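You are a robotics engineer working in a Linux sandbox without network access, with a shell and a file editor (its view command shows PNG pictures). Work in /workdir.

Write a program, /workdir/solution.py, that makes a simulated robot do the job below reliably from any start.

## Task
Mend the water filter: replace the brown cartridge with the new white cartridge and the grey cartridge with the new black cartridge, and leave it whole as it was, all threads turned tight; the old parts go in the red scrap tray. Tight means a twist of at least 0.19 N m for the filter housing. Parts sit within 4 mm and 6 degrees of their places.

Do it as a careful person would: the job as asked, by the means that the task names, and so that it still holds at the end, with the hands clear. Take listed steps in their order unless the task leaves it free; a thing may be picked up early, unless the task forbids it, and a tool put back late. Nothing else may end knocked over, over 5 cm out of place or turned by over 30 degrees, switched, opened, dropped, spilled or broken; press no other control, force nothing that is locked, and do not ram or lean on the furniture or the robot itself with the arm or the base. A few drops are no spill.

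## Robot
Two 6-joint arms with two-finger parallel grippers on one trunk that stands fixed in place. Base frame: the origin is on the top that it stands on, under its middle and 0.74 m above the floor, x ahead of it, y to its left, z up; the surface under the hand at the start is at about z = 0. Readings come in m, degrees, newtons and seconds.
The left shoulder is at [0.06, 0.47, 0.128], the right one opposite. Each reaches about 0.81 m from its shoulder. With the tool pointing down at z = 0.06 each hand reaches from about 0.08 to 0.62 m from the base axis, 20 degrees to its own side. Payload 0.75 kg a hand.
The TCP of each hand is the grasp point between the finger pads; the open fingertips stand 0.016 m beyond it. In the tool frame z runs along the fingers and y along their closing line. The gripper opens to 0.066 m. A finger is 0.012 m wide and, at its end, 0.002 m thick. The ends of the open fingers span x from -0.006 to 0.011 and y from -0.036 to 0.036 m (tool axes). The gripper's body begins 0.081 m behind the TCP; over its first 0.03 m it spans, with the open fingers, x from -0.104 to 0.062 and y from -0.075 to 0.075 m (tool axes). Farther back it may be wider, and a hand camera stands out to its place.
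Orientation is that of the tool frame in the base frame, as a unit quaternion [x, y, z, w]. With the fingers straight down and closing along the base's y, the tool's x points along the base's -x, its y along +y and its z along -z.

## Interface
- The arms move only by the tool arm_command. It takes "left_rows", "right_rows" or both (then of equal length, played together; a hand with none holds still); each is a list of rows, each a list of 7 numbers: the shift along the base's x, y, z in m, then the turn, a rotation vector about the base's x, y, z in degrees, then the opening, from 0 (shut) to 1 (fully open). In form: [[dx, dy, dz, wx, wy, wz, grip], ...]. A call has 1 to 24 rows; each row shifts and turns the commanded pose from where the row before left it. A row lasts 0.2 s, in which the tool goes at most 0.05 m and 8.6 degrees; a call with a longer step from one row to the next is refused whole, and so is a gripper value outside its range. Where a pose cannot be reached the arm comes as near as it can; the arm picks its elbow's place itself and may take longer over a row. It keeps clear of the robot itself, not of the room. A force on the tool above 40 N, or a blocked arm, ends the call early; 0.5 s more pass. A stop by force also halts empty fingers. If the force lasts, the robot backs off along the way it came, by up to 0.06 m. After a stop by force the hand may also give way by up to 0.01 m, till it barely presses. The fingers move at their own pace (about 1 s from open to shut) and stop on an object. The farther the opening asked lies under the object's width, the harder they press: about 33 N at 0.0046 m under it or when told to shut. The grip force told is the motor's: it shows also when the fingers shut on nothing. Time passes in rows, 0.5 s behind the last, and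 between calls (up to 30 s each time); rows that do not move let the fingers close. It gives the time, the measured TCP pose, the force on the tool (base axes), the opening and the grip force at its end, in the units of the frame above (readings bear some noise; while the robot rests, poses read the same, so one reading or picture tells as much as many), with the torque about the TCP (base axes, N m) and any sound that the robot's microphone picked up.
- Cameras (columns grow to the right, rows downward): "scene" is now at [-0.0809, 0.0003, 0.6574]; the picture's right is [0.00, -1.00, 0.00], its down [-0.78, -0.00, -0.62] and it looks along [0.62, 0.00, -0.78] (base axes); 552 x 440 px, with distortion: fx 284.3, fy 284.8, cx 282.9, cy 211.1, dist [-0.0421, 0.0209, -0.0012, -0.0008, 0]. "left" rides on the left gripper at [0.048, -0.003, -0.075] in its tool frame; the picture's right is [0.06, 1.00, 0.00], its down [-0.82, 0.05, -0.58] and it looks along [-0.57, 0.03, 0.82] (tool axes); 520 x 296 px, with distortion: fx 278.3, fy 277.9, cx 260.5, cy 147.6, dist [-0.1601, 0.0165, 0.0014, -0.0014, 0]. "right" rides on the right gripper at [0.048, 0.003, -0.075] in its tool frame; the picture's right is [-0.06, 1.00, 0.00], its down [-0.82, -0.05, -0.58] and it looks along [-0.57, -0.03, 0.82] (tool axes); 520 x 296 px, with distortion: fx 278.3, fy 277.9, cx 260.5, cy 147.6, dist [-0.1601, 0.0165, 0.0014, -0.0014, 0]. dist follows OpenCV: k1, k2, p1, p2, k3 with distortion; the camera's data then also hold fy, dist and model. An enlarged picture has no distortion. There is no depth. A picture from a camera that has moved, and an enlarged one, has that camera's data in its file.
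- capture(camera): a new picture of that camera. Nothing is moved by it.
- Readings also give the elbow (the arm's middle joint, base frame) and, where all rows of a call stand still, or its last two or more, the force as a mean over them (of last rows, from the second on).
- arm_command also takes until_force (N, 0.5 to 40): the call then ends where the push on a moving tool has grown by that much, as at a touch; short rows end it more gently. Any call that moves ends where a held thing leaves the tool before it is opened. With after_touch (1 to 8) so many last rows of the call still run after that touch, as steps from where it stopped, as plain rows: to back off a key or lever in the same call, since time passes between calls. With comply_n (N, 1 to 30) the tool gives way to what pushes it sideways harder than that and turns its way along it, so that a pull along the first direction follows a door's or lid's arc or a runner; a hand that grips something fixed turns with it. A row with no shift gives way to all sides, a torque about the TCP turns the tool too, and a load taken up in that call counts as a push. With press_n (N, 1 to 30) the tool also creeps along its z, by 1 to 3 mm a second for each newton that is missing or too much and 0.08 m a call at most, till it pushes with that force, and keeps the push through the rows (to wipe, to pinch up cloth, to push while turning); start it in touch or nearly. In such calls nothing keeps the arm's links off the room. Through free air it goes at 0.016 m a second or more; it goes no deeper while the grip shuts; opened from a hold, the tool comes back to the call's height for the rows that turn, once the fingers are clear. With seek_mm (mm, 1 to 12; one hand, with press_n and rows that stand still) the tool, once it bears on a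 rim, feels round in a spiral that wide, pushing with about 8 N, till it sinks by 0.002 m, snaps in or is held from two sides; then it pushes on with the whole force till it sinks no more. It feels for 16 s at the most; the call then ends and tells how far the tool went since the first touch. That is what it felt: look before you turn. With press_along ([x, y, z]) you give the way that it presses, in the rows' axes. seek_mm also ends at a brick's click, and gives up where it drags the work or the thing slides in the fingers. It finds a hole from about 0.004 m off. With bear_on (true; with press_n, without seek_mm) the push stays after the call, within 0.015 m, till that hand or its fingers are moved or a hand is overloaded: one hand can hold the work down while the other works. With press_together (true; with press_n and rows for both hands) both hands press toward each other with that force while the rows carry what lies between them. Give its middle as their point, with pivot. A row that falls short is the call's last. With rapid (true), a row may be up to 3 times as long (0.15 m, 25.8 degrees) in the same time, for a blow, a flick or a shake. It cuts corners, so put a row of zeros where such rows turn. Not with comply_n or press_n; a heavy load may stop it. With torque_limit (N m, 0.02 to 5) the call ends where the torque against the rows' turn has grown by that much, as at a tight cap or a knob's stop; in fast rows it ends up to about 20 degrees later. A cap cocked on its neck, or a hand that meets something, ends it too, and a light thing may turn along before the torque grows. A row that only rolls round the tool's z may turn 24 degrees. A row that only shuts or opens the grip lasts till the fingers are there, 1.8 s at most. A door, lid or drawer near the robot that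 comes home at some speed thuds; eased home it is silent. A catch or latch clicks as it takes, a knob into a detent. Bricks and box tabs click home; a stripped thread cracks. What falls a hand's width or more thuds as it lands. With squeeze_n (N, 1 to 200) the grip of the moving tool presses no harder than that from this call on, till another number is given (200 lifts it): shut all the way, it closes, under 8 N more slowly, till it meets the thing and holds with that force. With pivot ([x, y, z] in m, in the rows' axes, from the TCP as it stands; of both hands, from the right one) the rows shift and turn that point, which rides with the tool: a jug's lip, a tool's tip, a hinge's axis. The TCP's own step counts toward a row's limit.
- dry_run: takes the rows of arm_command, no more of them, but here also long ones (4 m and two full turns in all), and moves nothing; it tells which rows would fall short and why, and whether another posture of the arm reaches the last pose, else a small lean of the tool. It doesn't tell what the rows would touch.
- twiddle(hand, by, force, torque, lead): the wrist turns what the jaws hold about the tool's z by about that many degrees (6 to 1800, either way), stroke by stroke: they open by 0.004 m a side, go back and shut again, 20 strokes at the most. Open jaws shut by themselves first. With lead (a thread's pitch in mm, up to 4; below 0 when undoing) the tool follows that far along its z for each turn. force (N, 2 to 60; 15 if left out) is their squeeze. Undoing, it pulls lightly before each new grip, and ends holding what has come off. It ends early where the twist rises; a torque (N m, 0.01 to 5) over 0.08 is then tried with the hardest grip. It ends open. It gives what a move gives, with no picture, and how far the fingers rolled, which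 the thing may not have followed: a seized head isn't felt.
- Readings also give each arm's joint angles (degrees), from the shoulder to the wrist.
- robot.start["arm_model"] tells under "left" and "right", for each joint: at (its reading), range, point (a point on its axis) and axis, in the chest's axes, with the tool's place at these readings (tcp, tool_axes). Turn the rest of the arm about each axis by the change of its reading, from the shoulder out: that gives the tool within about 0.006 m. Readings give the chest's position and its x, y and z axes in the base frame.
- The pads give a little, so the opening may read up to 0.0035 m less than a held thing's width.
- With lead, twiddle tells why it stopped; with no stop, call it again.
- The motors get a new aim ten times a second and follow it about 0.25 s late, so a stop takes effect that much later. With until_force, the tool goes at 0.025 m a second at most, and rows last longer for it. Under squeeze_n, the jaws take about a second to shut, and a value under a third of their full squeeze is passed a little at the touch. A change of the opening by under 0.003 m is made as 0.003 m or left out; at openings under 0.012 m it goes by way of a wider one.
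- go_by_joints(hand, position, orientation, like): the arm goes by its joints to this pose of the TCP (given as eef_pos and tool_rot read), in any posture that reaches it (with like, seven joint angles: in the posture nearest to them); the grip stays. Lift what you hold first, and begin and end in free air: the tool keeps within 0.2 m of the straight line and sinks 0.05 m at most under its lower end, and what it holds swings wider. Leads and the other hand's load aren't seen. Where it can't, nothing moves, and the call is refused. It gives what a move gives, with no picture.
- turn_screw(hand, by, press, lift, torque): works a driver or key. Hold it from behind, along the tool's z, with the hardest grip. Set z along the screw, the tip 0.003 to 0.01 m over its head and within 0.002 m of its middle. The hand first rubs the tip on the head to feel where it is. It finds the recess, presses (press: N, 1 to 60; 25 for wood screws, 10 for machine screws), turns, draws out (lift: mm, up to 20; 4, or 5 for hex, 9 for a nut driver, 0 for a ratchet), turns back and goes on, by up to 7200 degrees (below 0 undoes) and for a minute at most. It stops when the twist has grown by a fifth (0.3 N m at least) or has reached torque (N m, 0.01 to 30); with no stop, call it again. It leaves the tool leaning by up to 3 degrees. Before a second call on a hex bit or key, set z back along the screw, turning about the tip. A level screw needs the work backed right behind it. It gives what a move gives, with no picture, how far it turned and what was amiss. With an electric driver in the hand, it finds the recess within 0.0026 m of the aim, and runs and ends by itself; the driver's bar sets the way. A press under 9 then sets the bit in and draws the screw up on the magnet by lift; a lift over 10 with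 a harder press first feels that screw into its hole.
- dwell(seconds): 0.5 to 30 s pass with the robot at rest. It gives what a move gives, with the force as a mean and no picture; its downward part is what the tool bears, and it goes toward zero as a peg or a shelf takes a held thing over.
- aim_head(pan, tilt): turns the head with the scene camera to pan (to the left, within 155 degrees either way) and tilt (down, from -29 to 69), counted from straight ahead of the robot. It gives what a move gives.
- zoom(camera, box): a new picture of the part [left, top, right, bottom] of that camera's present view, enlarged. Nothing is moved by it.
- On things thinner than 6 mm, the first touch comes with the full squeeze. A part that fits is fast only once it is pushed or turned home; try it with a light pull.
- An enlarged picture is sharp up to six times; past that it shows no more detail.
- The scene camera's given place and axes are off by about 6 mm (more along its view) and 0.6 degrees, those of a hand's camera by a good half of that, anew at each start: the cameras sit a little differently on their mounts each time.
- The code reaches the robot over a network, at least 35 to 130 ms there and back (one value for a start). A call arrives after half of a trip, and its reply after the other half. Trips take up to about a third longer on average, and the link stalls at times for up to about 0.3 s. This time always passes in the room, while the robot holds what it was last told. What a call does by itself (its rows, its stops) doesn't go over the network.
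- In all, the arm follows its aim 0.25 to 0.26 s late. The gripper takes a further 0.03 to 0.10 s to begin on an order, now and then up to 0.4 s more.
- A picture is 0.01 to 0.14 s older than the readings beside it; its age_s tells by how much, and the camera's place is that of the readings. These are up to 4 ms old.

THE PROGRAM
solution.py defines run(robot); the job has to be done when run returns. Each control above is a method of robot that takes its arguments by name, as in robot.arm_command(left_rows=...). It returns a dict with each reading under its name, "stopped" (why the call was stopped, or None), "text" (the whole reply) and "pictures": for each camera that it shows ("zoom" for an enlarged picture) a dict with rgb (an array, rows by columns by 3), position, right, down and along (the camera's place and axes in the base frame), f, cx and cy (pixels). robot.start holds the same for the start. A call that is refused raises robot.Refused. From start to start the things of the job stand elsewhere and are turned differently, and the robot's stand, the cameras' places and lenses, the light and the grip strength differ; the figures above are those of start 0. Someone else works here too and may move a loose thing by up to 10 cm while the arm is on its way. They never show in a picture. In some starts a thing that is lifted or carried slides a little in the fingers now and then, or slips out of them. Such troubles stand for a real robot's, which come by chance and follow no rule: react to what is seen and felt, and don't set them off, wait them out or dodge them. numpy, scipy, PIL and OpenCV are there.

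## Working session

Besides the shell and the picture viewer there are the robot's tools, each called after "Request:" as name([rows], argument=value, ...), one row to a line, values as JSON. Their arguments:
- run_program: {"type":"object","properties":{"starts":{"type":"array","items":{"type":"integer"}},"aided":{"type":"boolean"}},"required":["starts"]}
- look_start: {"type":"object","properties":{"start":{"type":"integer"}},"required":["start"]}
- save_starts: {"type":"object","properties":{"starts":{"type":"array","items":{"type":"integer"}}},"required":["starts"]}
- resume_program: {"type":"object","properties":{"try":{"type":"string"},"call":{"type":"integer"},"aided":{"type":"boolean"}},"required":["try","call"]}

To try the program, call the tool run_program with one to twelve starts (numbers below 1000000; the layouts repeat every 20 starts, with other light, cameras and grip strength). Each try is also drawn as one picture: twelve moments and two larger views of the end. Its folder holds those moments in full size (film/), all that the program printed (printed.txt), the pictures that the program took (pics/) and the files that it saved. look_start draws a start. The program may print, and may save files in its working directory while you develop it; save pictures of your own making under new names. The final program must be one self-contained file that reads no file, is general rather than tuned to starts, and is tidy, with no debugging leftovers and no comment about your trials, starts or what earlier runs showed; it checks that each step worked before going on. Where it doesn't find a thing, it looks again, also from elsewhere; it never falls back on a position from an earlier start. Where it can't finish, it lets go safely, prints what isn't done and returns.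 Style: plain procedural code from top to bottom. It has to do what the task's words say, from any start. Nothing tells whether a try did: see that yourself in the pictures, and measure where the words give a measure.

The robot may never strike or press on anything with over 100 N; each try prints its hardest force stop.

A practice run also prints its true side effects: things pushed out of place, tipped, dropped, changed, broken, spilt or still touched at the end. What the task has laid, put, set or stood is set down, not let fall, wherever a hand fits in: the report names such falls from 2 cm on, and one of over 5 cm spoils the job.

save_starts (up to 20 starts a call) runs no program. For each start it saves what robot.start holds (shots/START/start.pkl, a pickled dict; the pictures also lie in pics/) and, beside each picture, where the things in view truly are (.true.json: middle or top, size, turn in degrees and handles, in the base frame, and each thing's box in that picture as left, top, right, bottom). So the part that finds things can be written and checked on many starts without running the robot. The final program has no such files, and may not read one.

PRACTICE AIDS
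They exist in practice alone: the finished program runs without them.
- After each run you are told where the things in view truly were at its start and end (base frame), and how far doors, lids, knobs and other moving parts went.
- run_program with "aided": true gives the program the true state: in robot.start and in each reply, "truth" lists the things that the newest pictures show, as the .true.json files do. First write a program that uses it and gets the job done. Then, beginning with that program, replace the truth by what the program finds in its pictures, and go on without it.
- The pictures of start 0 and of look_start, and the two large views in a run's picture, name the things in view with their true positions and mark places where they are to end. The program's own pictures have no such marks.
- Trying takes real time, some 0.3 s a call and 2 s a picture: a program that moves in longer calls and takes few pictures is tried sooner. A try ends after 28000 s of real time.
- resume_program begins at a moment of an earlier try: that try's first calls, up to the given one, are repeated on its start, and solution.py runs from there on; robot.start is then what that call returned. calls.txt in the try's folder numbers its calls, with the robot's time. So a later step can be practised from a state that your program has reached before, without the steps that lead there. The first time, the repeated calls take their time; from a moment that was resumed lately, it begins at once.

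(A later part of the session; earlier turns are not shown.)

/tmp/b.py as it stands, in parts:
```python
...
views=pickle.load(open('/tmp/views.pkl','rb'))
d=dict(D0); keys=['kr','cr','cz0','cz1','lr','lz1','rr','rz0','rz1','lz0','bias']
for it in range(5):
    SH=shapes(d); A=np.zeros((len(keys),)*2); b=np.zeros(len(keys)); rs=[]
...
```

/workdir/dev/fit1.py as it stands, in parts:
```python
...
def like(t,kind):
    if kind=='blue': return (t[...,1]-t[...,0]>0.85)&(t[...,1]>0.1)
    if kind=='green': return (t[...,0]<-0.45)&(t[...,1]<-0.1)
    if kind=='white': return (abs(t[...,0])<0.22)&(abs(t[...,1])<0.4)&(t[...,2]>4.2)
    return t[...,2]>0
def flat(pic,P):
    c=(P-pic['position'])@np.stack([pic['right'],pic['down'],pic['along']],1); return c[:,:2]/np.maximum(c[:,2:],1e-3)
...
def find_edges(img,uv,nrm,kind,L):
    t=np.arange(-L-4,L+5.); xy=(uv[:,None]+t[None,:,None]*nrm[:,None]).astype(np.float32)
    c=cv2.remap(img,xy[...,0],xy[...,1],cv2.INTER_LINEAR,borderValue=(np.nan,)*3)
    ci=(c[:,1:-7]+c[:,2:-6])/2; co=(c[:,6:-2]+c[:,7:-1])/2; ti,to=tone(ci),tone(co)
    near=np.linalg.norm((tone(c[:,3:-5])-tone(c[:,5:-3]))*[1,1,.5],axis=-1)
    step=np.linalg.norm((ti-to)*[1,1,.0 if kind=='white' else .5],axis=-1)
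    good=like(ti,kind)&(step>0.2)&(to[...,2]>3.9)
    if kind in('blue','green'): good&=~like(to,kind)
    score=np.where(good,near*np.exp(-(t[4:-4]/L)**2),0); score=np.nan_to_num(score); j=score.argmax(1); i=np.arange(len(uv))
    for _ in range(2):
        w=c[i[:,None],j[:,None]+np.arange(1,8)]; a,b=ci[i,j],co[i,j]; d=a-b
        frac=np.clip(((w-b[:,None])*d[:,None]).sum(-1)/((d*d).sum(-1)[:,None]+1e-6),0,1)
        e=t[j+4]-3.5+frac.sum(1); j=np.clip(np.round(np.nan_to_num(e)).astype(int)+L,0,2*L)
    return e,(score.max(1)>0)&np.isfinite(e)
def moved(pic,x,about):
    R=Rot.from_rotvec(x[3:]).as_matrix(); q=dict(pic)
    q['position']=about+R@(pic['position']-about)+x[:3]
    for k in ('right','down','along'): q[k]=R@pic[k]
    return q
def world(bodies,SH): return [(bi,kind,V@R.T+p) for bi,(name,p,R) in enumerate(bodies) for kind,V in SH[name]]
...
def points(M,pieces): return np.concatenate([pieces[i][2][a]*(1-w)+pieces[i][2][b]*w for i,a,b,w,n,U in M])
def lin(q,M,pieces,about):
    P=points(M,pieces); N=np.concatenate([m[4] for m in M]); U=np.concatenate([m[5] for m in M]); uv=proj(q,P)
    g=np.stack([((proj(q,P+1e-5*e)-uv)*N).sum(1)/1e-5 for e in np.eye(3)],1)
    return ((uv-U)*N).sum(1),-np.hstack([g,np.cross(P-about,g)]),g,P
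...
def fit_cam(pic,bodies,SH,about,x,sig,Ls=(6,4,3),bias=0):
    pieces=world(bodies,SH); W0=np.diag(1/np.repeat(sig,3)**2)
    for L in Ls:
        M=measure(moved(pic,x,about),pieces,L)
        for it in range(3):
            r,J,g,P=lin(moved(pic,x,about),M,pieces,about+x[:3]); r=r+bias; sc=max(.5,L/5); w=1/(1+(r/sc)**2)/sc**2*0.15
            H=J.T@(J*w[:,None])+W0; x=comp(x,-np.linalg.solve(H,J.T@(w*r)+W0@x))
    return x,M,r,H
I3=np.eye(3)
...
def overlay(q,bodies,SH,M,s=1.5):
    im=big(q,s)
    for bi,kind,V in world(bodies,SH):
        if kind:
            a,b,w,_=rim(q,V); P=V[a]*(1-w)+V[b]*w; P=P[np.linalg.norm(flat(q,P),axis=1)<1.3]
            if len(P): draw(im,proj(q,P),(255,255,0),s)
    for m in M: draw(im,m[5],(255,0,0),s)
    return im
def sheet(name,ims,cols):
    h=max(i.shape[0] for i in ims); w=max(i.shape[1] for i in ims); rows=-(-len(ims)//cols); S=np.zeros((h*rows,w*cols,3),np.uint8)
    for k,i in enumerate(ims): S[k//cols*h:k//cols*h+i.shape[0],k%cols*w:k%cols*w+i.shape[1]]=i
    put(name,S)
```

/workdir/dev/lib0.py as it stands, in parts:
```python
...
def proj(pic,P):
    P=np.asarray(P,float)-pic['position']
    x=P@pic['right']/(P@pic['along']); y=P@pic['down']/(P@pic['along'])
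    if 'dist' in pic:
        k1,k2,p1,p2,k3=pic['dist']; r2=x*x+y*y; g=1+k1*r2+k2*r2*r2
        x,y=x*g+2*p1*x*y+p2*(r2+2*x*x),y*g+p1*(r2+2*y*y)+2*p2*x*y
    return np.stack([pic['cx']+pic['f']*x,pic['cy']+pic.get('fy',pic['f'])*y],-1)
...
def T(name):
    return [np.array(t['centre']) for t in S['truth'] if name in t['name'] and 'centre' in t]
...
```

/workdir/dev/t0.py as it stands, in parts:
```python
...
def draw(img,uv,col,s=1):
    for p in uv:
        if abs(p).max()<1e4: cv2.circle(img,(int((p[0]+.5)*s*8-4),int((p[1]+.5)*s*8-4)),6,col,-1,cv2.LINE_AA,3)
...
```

View /workdir/pics/z.png

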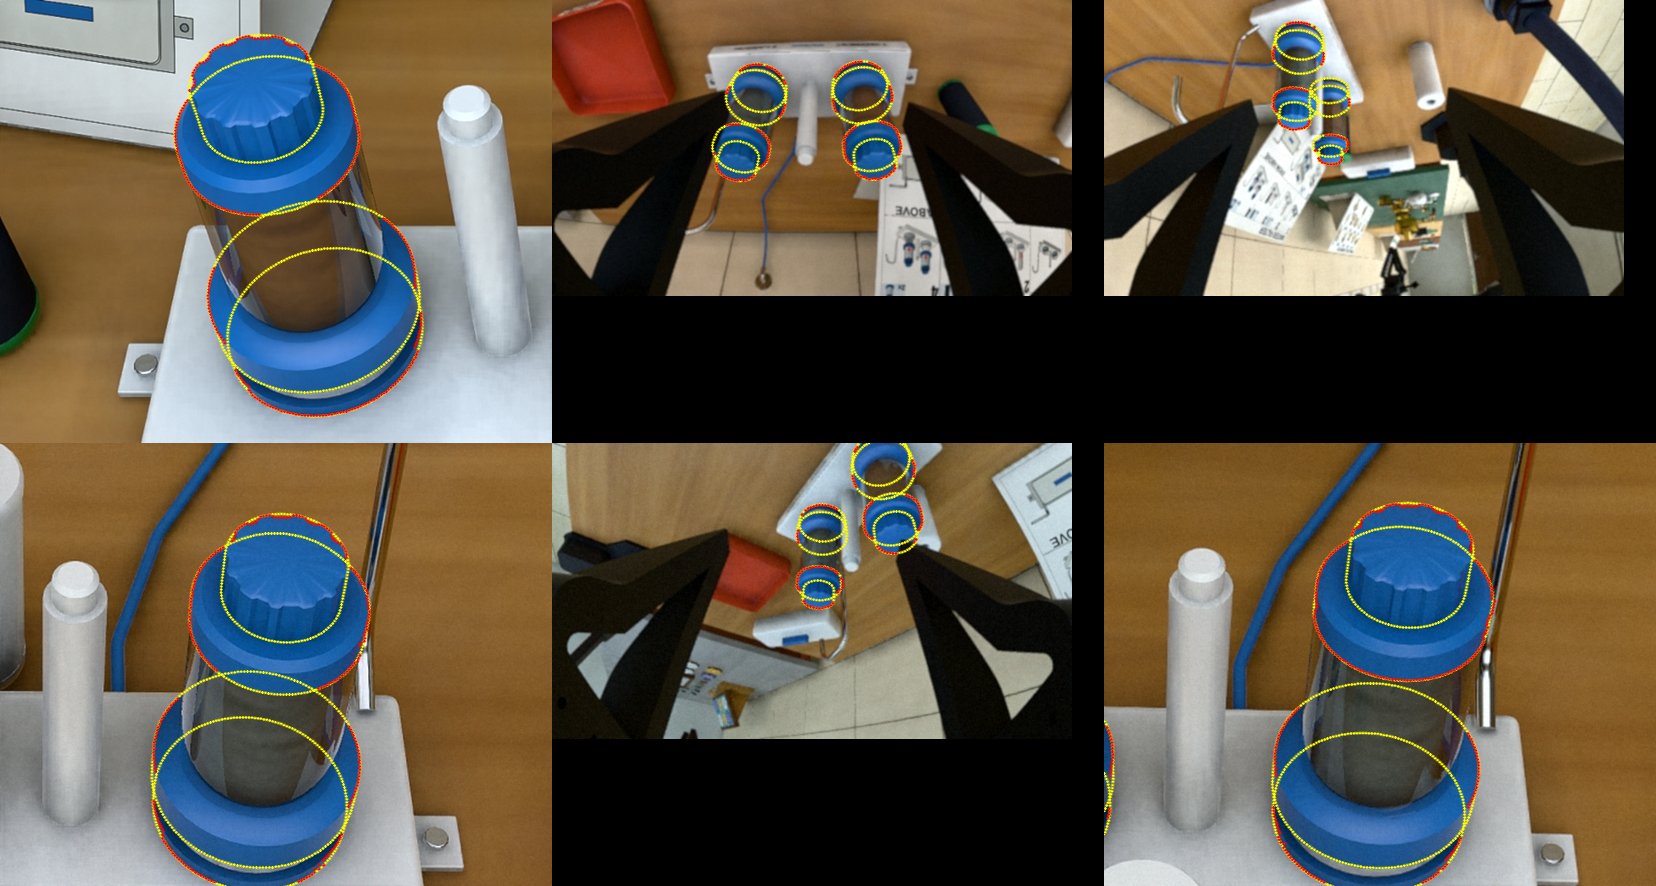

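```bash
cd /workdir; cat > /tmp/c.py <<'E'
import sys; sys.path.insert(0,'/workdir/dev')
from fit1 import *
views=pickle.load(open('/tmp/views2.pkl','rb'))
def chain(m,q):
    R=np.eye(3); t=np.zeros(3); ax=[];pt=[]
    for i in (0,1,3,4,5,6):
        a=np.array(m['axis'][i]); p=np.array(m['point'][i]); ax.append(R@a); pt.append(R@p+t)
        Q=Rot.from_rotvec(a*np.radians(q[i]-m['at'][i])).as_matrix()
        t=R@(p-Q@p)+t; R=R@Q
    o=np.array([0,0,.128])
    return np.array(ax),np.array(pt)+o,R@np.array(m['tcp'])+t+o
for s in (0,5,8,12,18,19):
    model=pickle.load(open(f'runs/012_start{s}/log.pkl','rb'))[-1][2]
    for h in ('left','right'):
        V=[v for v in views if v['s']==s and v['cam']==h and v['n']>90 and v['med']<.4]
        out=[]
        for mode in ('const','joint','sag'):
            As=[]
            for v in V:
                ax,pt,tcp=chain(model[h],v['r'][h+'_joint angles']); p=v['about']; R=Rot.from_quat(v['r'][h+'_tool_rot']).as_matrix()
                J=np.vstack([np.cross(ax,p-pt).T,ax.T]); c=v['pic']['position']
                Mt=np.zeros((6,6)); Mt[:3,:3]=R; Mt[3:,3:]=R; Mt[:3,3:]=np.cross(R.T,p-c).T
                g=np.array([0,0,-1.]); com=[(pt[1]+pt[2])/2,(pt[2]+pt[4])/2,(pt[4]+p)/2]; ms=[.8,.8,.9]
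                tau=np.array([sum(ms[k]*9.8*ax[j]@np.cross(com[k]-pt[j],g) for k in range(3) if k>=[0,0,1,2,2,2][j]) for j in range(6)])
                if mode=='const': A=np.eye(6); sg=[.02]*3+[.1]*3
                elif mode=='joint': A=np.hstack([J,Mt]); sg=[.05]*6+[.004]*3+[.006]*3
                else: A=np.hstack([J,Mt,(J*tau)[:,[1,2,3,4]]]); sg=[.05]*6+[.004]*3+[.006]*3+[.005,.01,.03,.03]
                As.append(A)
            Ws=[np.linalg.inv(np.linalg.inv(v['H'])+np.diag([.0005]*3+[.002]*3)**2) for v in V]
            N=sum(A.T@W@A for A,W in zip(As,Ws))+np.diag(1/np.array(sg)**2); th=np.linalg.solve(N,sum(A.T@W@v['x'] for A,W,v in zip(As,Ws,V)))
            e=np.array([v['x']-A@th for A,v in zip(As,V)])
            out.append('%s %s %s'%(mode,(e[:,:3].std(0)*1e3).round(1),np.degrees(e[:,3:].std(0)).round(2)))
            if mode=='joint': t1=th
        print(s,h,len(V),' | '.join(out)); print('     dq',np.degrees(t1[:6]).round(2),'mount',(t1[6:9]*1e3).round(1),np.degrees(t1[9:12]).round(1),'sag',np.degrees(th[12:]).round(2))
E
python3 /tmp/c.py
```

```text
0 left 12 const [1.2 1.3 0.8] [0.18 0.5  0.24] | joint [0.4 0.5 0.3] [0.06 0.1  0.15] | sag [0.4 0.5 0.3] [0.05 0.09 0.13]
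     dq [-0.27 -0.34  0.28  1.17 -0.71  1.38] mount [ 1.4 -2.1 -3. ] [-0.   0.4 -0. ] sag [ 0.02 -0.03  0.63 -0.23]
0 right 10 const [1.1 0.8 2.2] [0.2  0.22 0.43] | joint [0.6 0.4 0.7] [0.07 0.13 0.1 ] | sag [0.6 0.4 0.5] [0.08 0.09 0.08]
     dq [-0.21  0.2  -0.21  1.97 -0.96  2.37] mount [-0.4  7.   4.4] [ 0.2 -0.4 -0. ] sag [ 0.04 -0.14 -0.71 -0.01]
5 left 9 const [1.8 1.  2.5] [0.94 0.72 0.58] | joint [0.7 0.8 0.5] [0.06 0.07 0.12] | sag [0.5 0.9 0.4] [0.1  0.08 0.1 ]
     dq [-0.89 -0.25 -0.16  3.71 -0.72 -3.42] mount [ 2.9  0.4 -7.6] [0.3 0.  0. ] sag [ 0.02 -0.16  0.36 -0.31]
5 right 9 const [2.7 3.2 1.3] [0.69 0.41 0.35] | joint [0.9 0.6 0.8] [0.08 0.15 0.18] | sag [0.8 0.6 0.7] [0.13 0.17 0.17]
     dq [ 0.42 -0.31 -0.62 -0.89 -0.43  4.54] mount [ 9.5  0.7 -7. ] [-0.2  0.4  0.1] sag [0.06 0.06 0.83 0.15]
8 left 14 const [2.7 1.2 2.2] [1.36 0.52 0.34] | joint [0.4 0.4 0.3] [0.05 0.05 0.11] | sag [0.4 0.4 0.3] [0.05 0.06 0.09]
     dq [-0.9   0.07  0.11  1.97  0.69 -3.45] mount [-2.3 -2.7 -0.1] [ 0.1 -0.1  0.1] sag [ 0.01 -0.03 -0.28 -0.29]
8 right 14 const [1.2 1.6 0.8] [0.36 0.22 0.27] | joint [0.7 0.4 0.4] [0.05 0.08 0.05] | sag [0.7 0.5 0.2] [0.08 0.07 0.07]
     dq [-0.78  0.11 -0.15  0.99  1.44  0.33] mount [-4.2 -2.3 -6. ] [-0.  0.  0.] sag [-0.03  0.04 -0.15  0.03]
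12 left 11 const [1.  0.7 0.9] [0.35 0.32 0.22] | joint [0.5 0.6 0.5] [0.09 0.12 0.18] | sag [0.5 0.6 0.6] [0.09 0.12 0.18]
     dq [ 0.13 -0.06  0.51 -1.23 -0.07  0.23] mount [ 0.2  3.  -3.8] [ 0.  0. -0.] sag [ 0.01  0.03 -0.13  0.19]
12 right 10 const [1.  1.  0.9] [0.86 0.19 0.62] | joint [0.6 0.5 0.7] [0.09 0.05 0.1 ] | sag [0.5 0.4 0.6] [0.09 0.04 0.07]
     dq [-1.42 -0.21 -0.1   1.92  2.1  -3.23] mount [ 1.  -3.8 -5.9] [-0.5  0.2 -0. ] sag [-0.03  0.    0.16  0.01]
18 left 11 const [2.8 1.9 0.6] [0.54 0.29 0.68] | joint [1.  0.5 0.5] [0.08 0.07 0.06] | sag [1.  0.6 0.3] [0.08 0.06 0.04]
     dq [ 1.25 -0.31  0.02 -1.28 -2.31  1.45] mount [ 1.4 -2.8 -3.3] [-0.1 -0.6 -0. ] sag [ 0.05  0.15 -0.26 -0.72]
18 right 15 const [1.7 1.7 0.6] [0.41 0.39 0.19] | joint [0.6 0.4 0.5] [0.06 0.08 0.08] | sag [0.6 0.4 0.4] [0.07 0.07 0.09]
     dq [ 0.28  0.08  0.3  -1.34  0.1   0.9 ] mount [0.7 4.2 0.7] [-0.1  0.1 -0. ] sag [-0.05  0.02 -0.44 -0.1 ]
19 left 12 const [2.4 2.8 1.8] [0.89 0.49 0.61] | joint [0.6 0.6 0.5] [0.14 0.11 0.09] | sag [0.6 0.7 0.5] [0.15 0.1  0.08]
     dq [-1.09  0.55  0.07  1.25  2.23 -1.45] mount [-3.8  2.6 -1.4] [ 0. -0.  0.] sag [-0.    0.   -0.18  0.3 ]
19 right 9 const [2.3 1.2 3. ] [0.42 0.78 0.58] | joint [1.5 0.8 1. ] [0.15 0.15 0.15] | sag [1.3 1.  0.7] [0.23 0.15 0.11]
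     dq [ 0.15 -0.15 -0.23  1.94 -2.81 -2.34] mount [-1.7  1.2  3.8] [ 0.  -0.3 -0. ] sag [ 0.05 -0.17  1.39 -0.14]
```

```bash
cd /workdir
cp /tmp/b.py dev/dims.py; cp /tmp/c.py dev/joints.py
cat > /tmp/a.py <<'E'
import sys; sys.path.insert(0,'/workdir/dev')
from fit1 import *
ims=[]
for s in (0,5,8):
    L=pickle.load(open(f'runs/012_start{s}/log.pkl','rb'))
    for l in L:
        if l[0]=='tips' and 'zoom' in l[1]:
            h=l[1][:-4]; p=np.array(l[3][h+'_eef_pos']); R=Rot.from_quat(l[3][h+'_tool_rot']).as_matrix()
            im=(255*(l[2]['rgb']/255.)**0.6).astype(np.uint8)
            P=np.array([[x,y,0.016] for x in(-.006,0,.006) for y in (-.033,.033)])@R.T+p
            draw(im,proj(l[2],P),(255,0,0)); ims.append(im)
            print(s,h,((l[2]['position']-p)@R).round(4),l[2]['f'],l[3][h+'_opening'])
sheet('z',ims,2)
E
python3 /tmp/a.py
```

```text
0 left [ 0.0477 -0.002  -0.0741] 516.9 0.066
0 right [ 0.0467  0.0028 -0.0741] 516.9 0.066
5 left [ 0.0473 -0.0025 -0.0741] 516.9 0.066
5 right [ 0.0454  0.0025 -0.0714] 516.9 0.066
8 left [ 0.0473 -0.003  -0.0743] 516.9 0.066
8 right [ 0.0479  0.002  -0.0738] 516.9 0.066
```

View /workdir/pics/z.png

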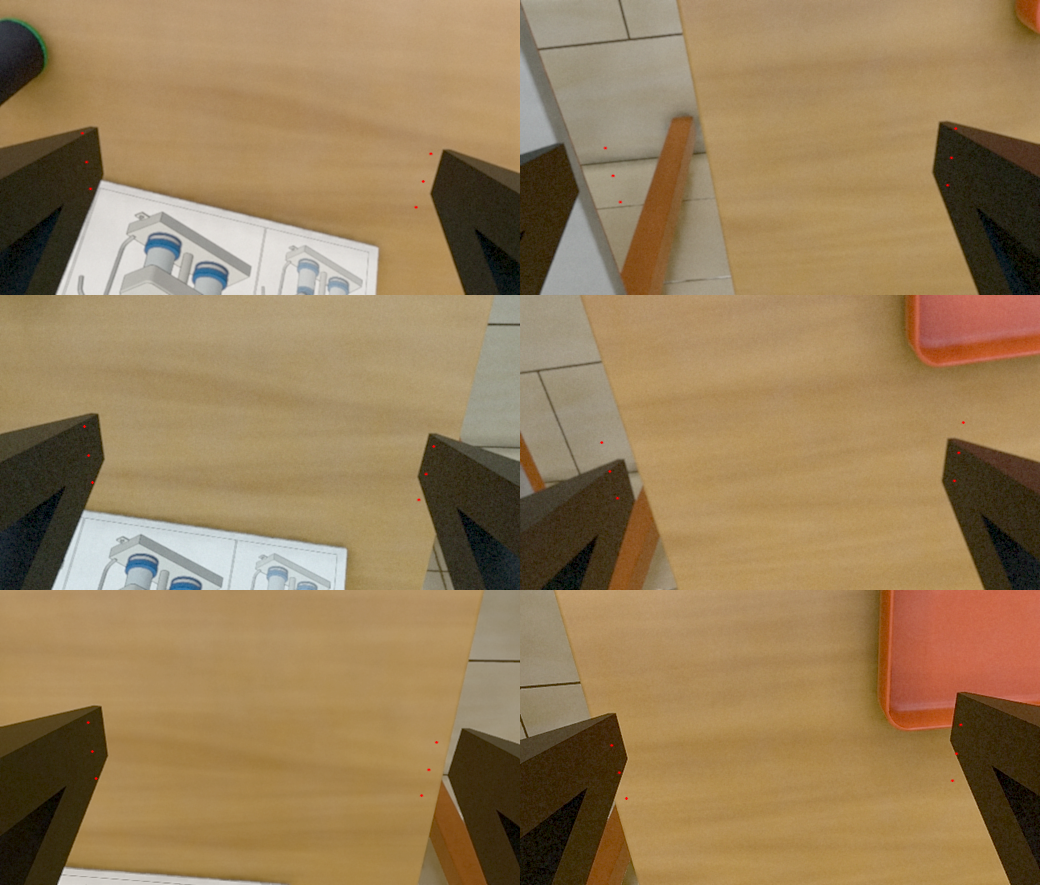

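```bash
cd /workdir; python3 - <<'E'
s=open('dev/fit1.py').read()
s=s.replace("    return t[...,2]>0\n","    if kind=='dark': return t[...,2]<3.95\n    return t[...,2]>0\n")
s=s.replace("if kind in('blue','green'): good","if kind in('blue','green','dark'): good")
s=s.replace("w=c[i[:,None],j[:,None]+np.arange(1,8)]; a,b=ci[i,j],co[i,j]; d=a-b","w=c[i[:,None],j[:,None]+np.arange(1,8)]**2; a,b=ci[i,j]**2,co[i,j]**2; d=a-b")
open('dev/fit1.py','w').write(s)
E
sed -i "s/,'lz0','bias'\]/,'bias']/; s/range(5)/range(4)/" /tmp/b.py; python3 /tmp/b.py | tail -1
cat > /tmp/f.py <<'E'
import sys; sys.path.insert(0,'/workdir/dev')
from fit1 import *
mount={(0,'left'):[1.4,-2.1,-3],(0,'right'):[-.4,7,4.4],(5,'left'):[2.9,.4,-7.6],(5,'right'):[9.5,.7,-7],(8,'left'):[-2.3,-2.7,-.1],(8,'right'):[-4.2,-2.3,-6],(12,'left'):[.2,3,-3.8],(12,'right'):[1,-3.8,-5.9],(18,'left'):[1.4,-2.8,-3.3],(18,'right'):[.7,4.2,.7],(19,'left'):[-3.8,2.6,-1.4],(19,'right'):[-1.7,1.2,3.8]}
def fingers(d):
    return {'f':[('dark',np.array([[x,s*y,z] for z,xs,ys in ((.016,(d['xa'],d['xb']),(d['y0'],d['y0']+d['t0'])),(-.012,(d['xa1'],d['xb1']),(d['y0'],d['y1']))) for x in xs for y in ys])) for s in (1,-1)]}
d=dict(xa=-.006,xb=.006,y0=.033,t0=.002,xa1=-.014,xb1=.025,y1=.046)
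V=[]
for s in (0,5,8,12,18,19):
    for l in pickle.load(open(f'runs/012_start{s}/log.pkl','rb')):
        if l[0]=='tips' and 'zoom' in l[1]:
            h=l[1][:-4]; p=np.array(l[3][h+'_eef_pos']); R=Rot.from_quat(l[3][h+'_tool_rot']).as_matrix(); q=dict(l[2])
            q['position']=(q['position']-p)@R
            for k in('right','down','along'): q[k]=q[k]@R
            V.append(dict(k=(s,h),pic=q,x=np.r_[np.array(mount[s,h])/1e3,0,0,0]))
B=[('f',np.zeros(3),I3)]; keys=['xb','t0','xa1','xb1','y1']; sig=np.array([.005,.004])
for it in range(6):
    SH=fingers(d); A=np.zeros((len(keys),)*2); b=np.zeros(len(keys)); rs=[]; SHk=[fingers({**d,k:d[k]+1e-5}) for k in keys]
    for v in V:
        ab=v['pic']['position']
        x,M,r,H=fit_cam(v['pic'],B,SH,ab,v['x'],sig,Ls=(25,12,6) if it<3 else (8,4)); v['x']=x; v['M']=M
        q=moved(v['pic'],x,ab); r,J,g,P=lin(q,M,world(B,SH),ab+x[:3])
        K=np.stack([((points(M,world(B,s))-P)*g).sum(1)/1e-5 for s in SHk],1)
        w=1/(1+(r/(3 if it<3 else 1))**2); C=J.T@(K*w[:,None]); W0=1/np.repeat(sig,3)**2; Hi=np.linalg.inv(J.T@(J*w[:,None])+np.diag(W0))
        A+=K.T@(K*w[:,None])-C.T@Hi@C; b+=K.T@(w*r)-C.T@Hi@(J.T@(w*r)+x*W0); rs.append(np.median(abs(r)))
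    dd=-np.linalg.solve(A+np.eye(len(keys))/.003**2,b)
    for k,e in zip(keys,dd): d[k]+=e
print(np.mean(rs).round(2),{k:round(float(d[k]),4) for k in d})
E_=np.array([v['x'][:3]*1e3-mount[v['k']] for v in V]); print(E_.mean(0),E_.std(0),np.mean([v['x'][:3]*1e3 for v in V],0))
sheet('z',[overlay(moved(v['pic'],v['x'],v['pic']['position']),B,SH,v['M'],1) for v in V[:4]],2)
E
python3 /tmp/f.py
```

```text
0.139 {'kr': 0.0201, 'cr': 0.0302, 'cz0': 0.1006, 'cz1': 0.1117, 'lr': 0.039, 'lz1': 0.0175, 'rr': 0.0376, 'rz0': 0.0303, 'rz1': 0.036, 'bias': -0.1417}
0.28 {'xa': -0.006, 'xb': 0.0059, 'y0': 0.033, 't0': 0.002, 'xa1': -0.0105, 'xb1': 0.0244, 'y1': 0.046}
[-3.0396 -0.218   1.0422] [3.5098 1.5351 0.9258] [-2.648   0.232  -1.3912]
```

View /workdir/pics/z.png

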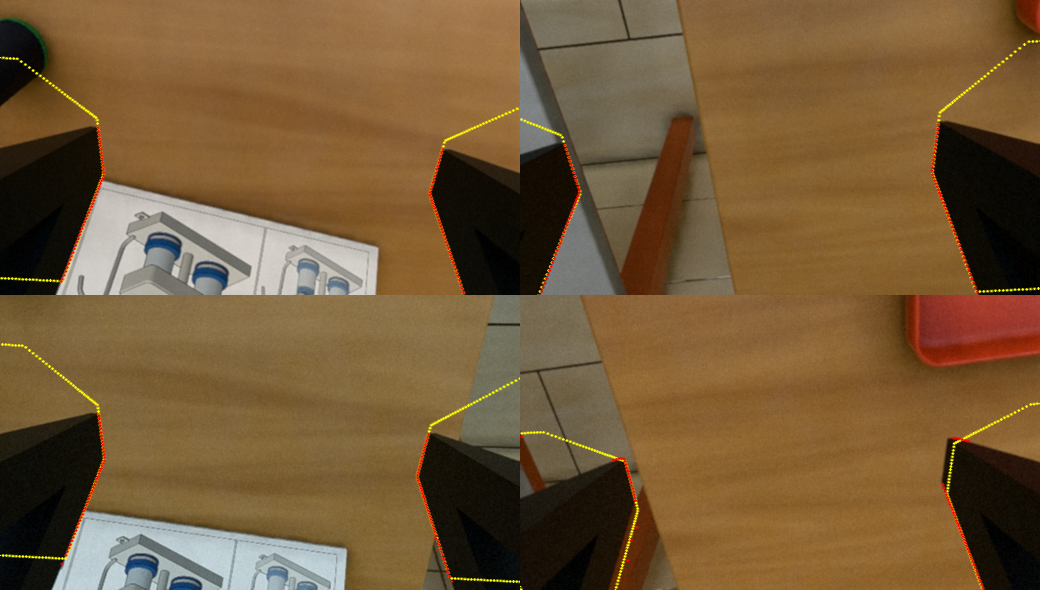

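```bash
cd /workdir && ls -la . dev runs && cat mk.sh last.sh mont.py
```

```text
.:
total 56
drwxr-xr-x  7 agent agent 4096 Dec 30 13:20 .
drwxr-xr-x 22 root  root  4096 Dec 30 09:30 ..
drwxr-xr-x  2 agent agent 4096 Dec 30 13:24 dev
-rwxr-xr-x  1 agent agent  167 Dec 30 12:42 last.sh
-rw-r--r--  1 agent agent  907 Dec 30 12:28 lay.py
-rwxr-xr-x  1 agent agent   44 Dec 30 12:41 mk.sh
-rw-r--r--  1 agent agent  481 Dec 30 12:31 mont.py
drwxr-xr-x  2 agent agent 4096 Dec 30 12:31 pics
drwxr-xr-x 18 agent agent 4096 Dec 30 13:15 runs
drwxr-xr-x 22 agent agent 4096 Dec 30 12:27 shots
-rw-r--r--  1 agent agent 5768 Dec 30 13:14 solution.py
drwxr-xr-x  3 agent agent 4096 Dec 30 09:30 start0

dev:
total 56
drwxr-xr-x 2 agent agent 4096 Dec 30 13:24 .
drwxr-xr-x 7 agent agent 4096 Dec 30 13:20 ..
-rw-r--r-- 1 agent agent 1428 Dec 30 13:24 dims.py
-rw-r--r-- 1 agent agent  645 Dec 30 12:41 e1.py
-rw-r--r-- 1 agent agent 1036 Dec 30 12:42 e2.py
-rw-r--r-- 1 agent agent  629 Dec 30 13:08 e3.py
-rw-r--r-- 1 agent agent 1279 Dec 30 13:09 e4.py
-rw-r--r-- 1 agent agent 2130 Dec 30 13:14 e5.py
-rw-r--r-- 1 agent agent 3878 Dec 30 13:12 fit0.py
-rw-r--r-- 1 agent agent 6474 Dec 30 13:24 fit1.py
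-rw-r--r-- 1 agent agent 2267 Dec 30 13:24 joints.py
-rw-r--r-- 1 agent agent 3638 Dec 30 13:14 lib0.py
-rw-r--r-- 1 agent agent 1440 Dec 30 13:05 t0.py

runs:
total 72
drwxr-xr-x 18 agent agent 4096 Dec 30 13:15 .
drwxr-xr-x  7 agent agent 4096 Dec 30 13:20 ..
drwxr-xr-x  3 agent agent 4096 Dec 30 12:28 002_start1
drwxr-xr-x  4 agent agent 4096 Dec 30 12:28 003_start1
drwxr-xr-x  4 agent agent 4096 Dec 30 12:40 004_start0
drwxr-xr-x  4 agent agent 4096 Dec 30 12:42 005_start0
drwxr-xr-x  4 agent agent 4096 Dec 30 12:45 006_start0
drwxr-xr-x  4 agent agent 4096 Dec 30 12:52 007_start0
drwxr-xr-x  4 agent agent 4096 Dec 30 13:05 008_start0
drwxr-xr-x  4 agent agent 4096 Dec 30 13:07 009_start0
drwxr-xr-x  4 agent agent 4096 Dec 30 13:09 010_start0
drwxr-xr-x  4 agent agent 4096 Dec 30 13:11 011_start0
drwxr-xr-x  4 agent agent 4096 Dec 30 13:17 012_start0
drwxr-xr-x  4 agent agent 4096 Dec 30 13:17 012_start12
drwxr-xr-x  4 agent agent 4096 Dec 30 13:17 012_start18
drwxr-xr-x  4 agent agent 4096 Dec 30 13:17 012_start19
drwxr-xr-x  4 agent agent 4096 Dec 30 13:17 012_start5
drwxr-xr-x  4 agent agent 4096 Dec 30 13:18 012_start8
#!/bin/bash
cat "$@" > /workdir/solution.py
#!/bin/bash
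cd /workdir; d=$(ls -d runs/* | tail -1); echo $d; python3 mont.py pics/z.png ${1:-3} $(ls $d/pics/*.png | grep -v 000_ | grep -v _scene | head -${2:-12})
import sys
from PIL import Image, ImageDraw
# usage: mont.py out cols files...
out=sys.argv[1]; cols=int(sys.argv[2]); fs=sys.argv[3:]
ims=[Image.open(f).convert('RGB') for f in fs]
w=max(i.width for i in ims); h=max(i.height for i in ims)
rows=(len(ims)+cols-1)//cols
M=Image.new('RGB',(w*cols,h*rows))
d=ImageDraw.Draw(M)
for k,im in enumerate(ims):
    M.paste(im,((k%cols)*w,(k//cols)*h)); d.text(((k%cols)*w+2,(k//cols)*h+2),fs[k].split('/')[-1],fill=(255,255,0))
M.save(out)
```

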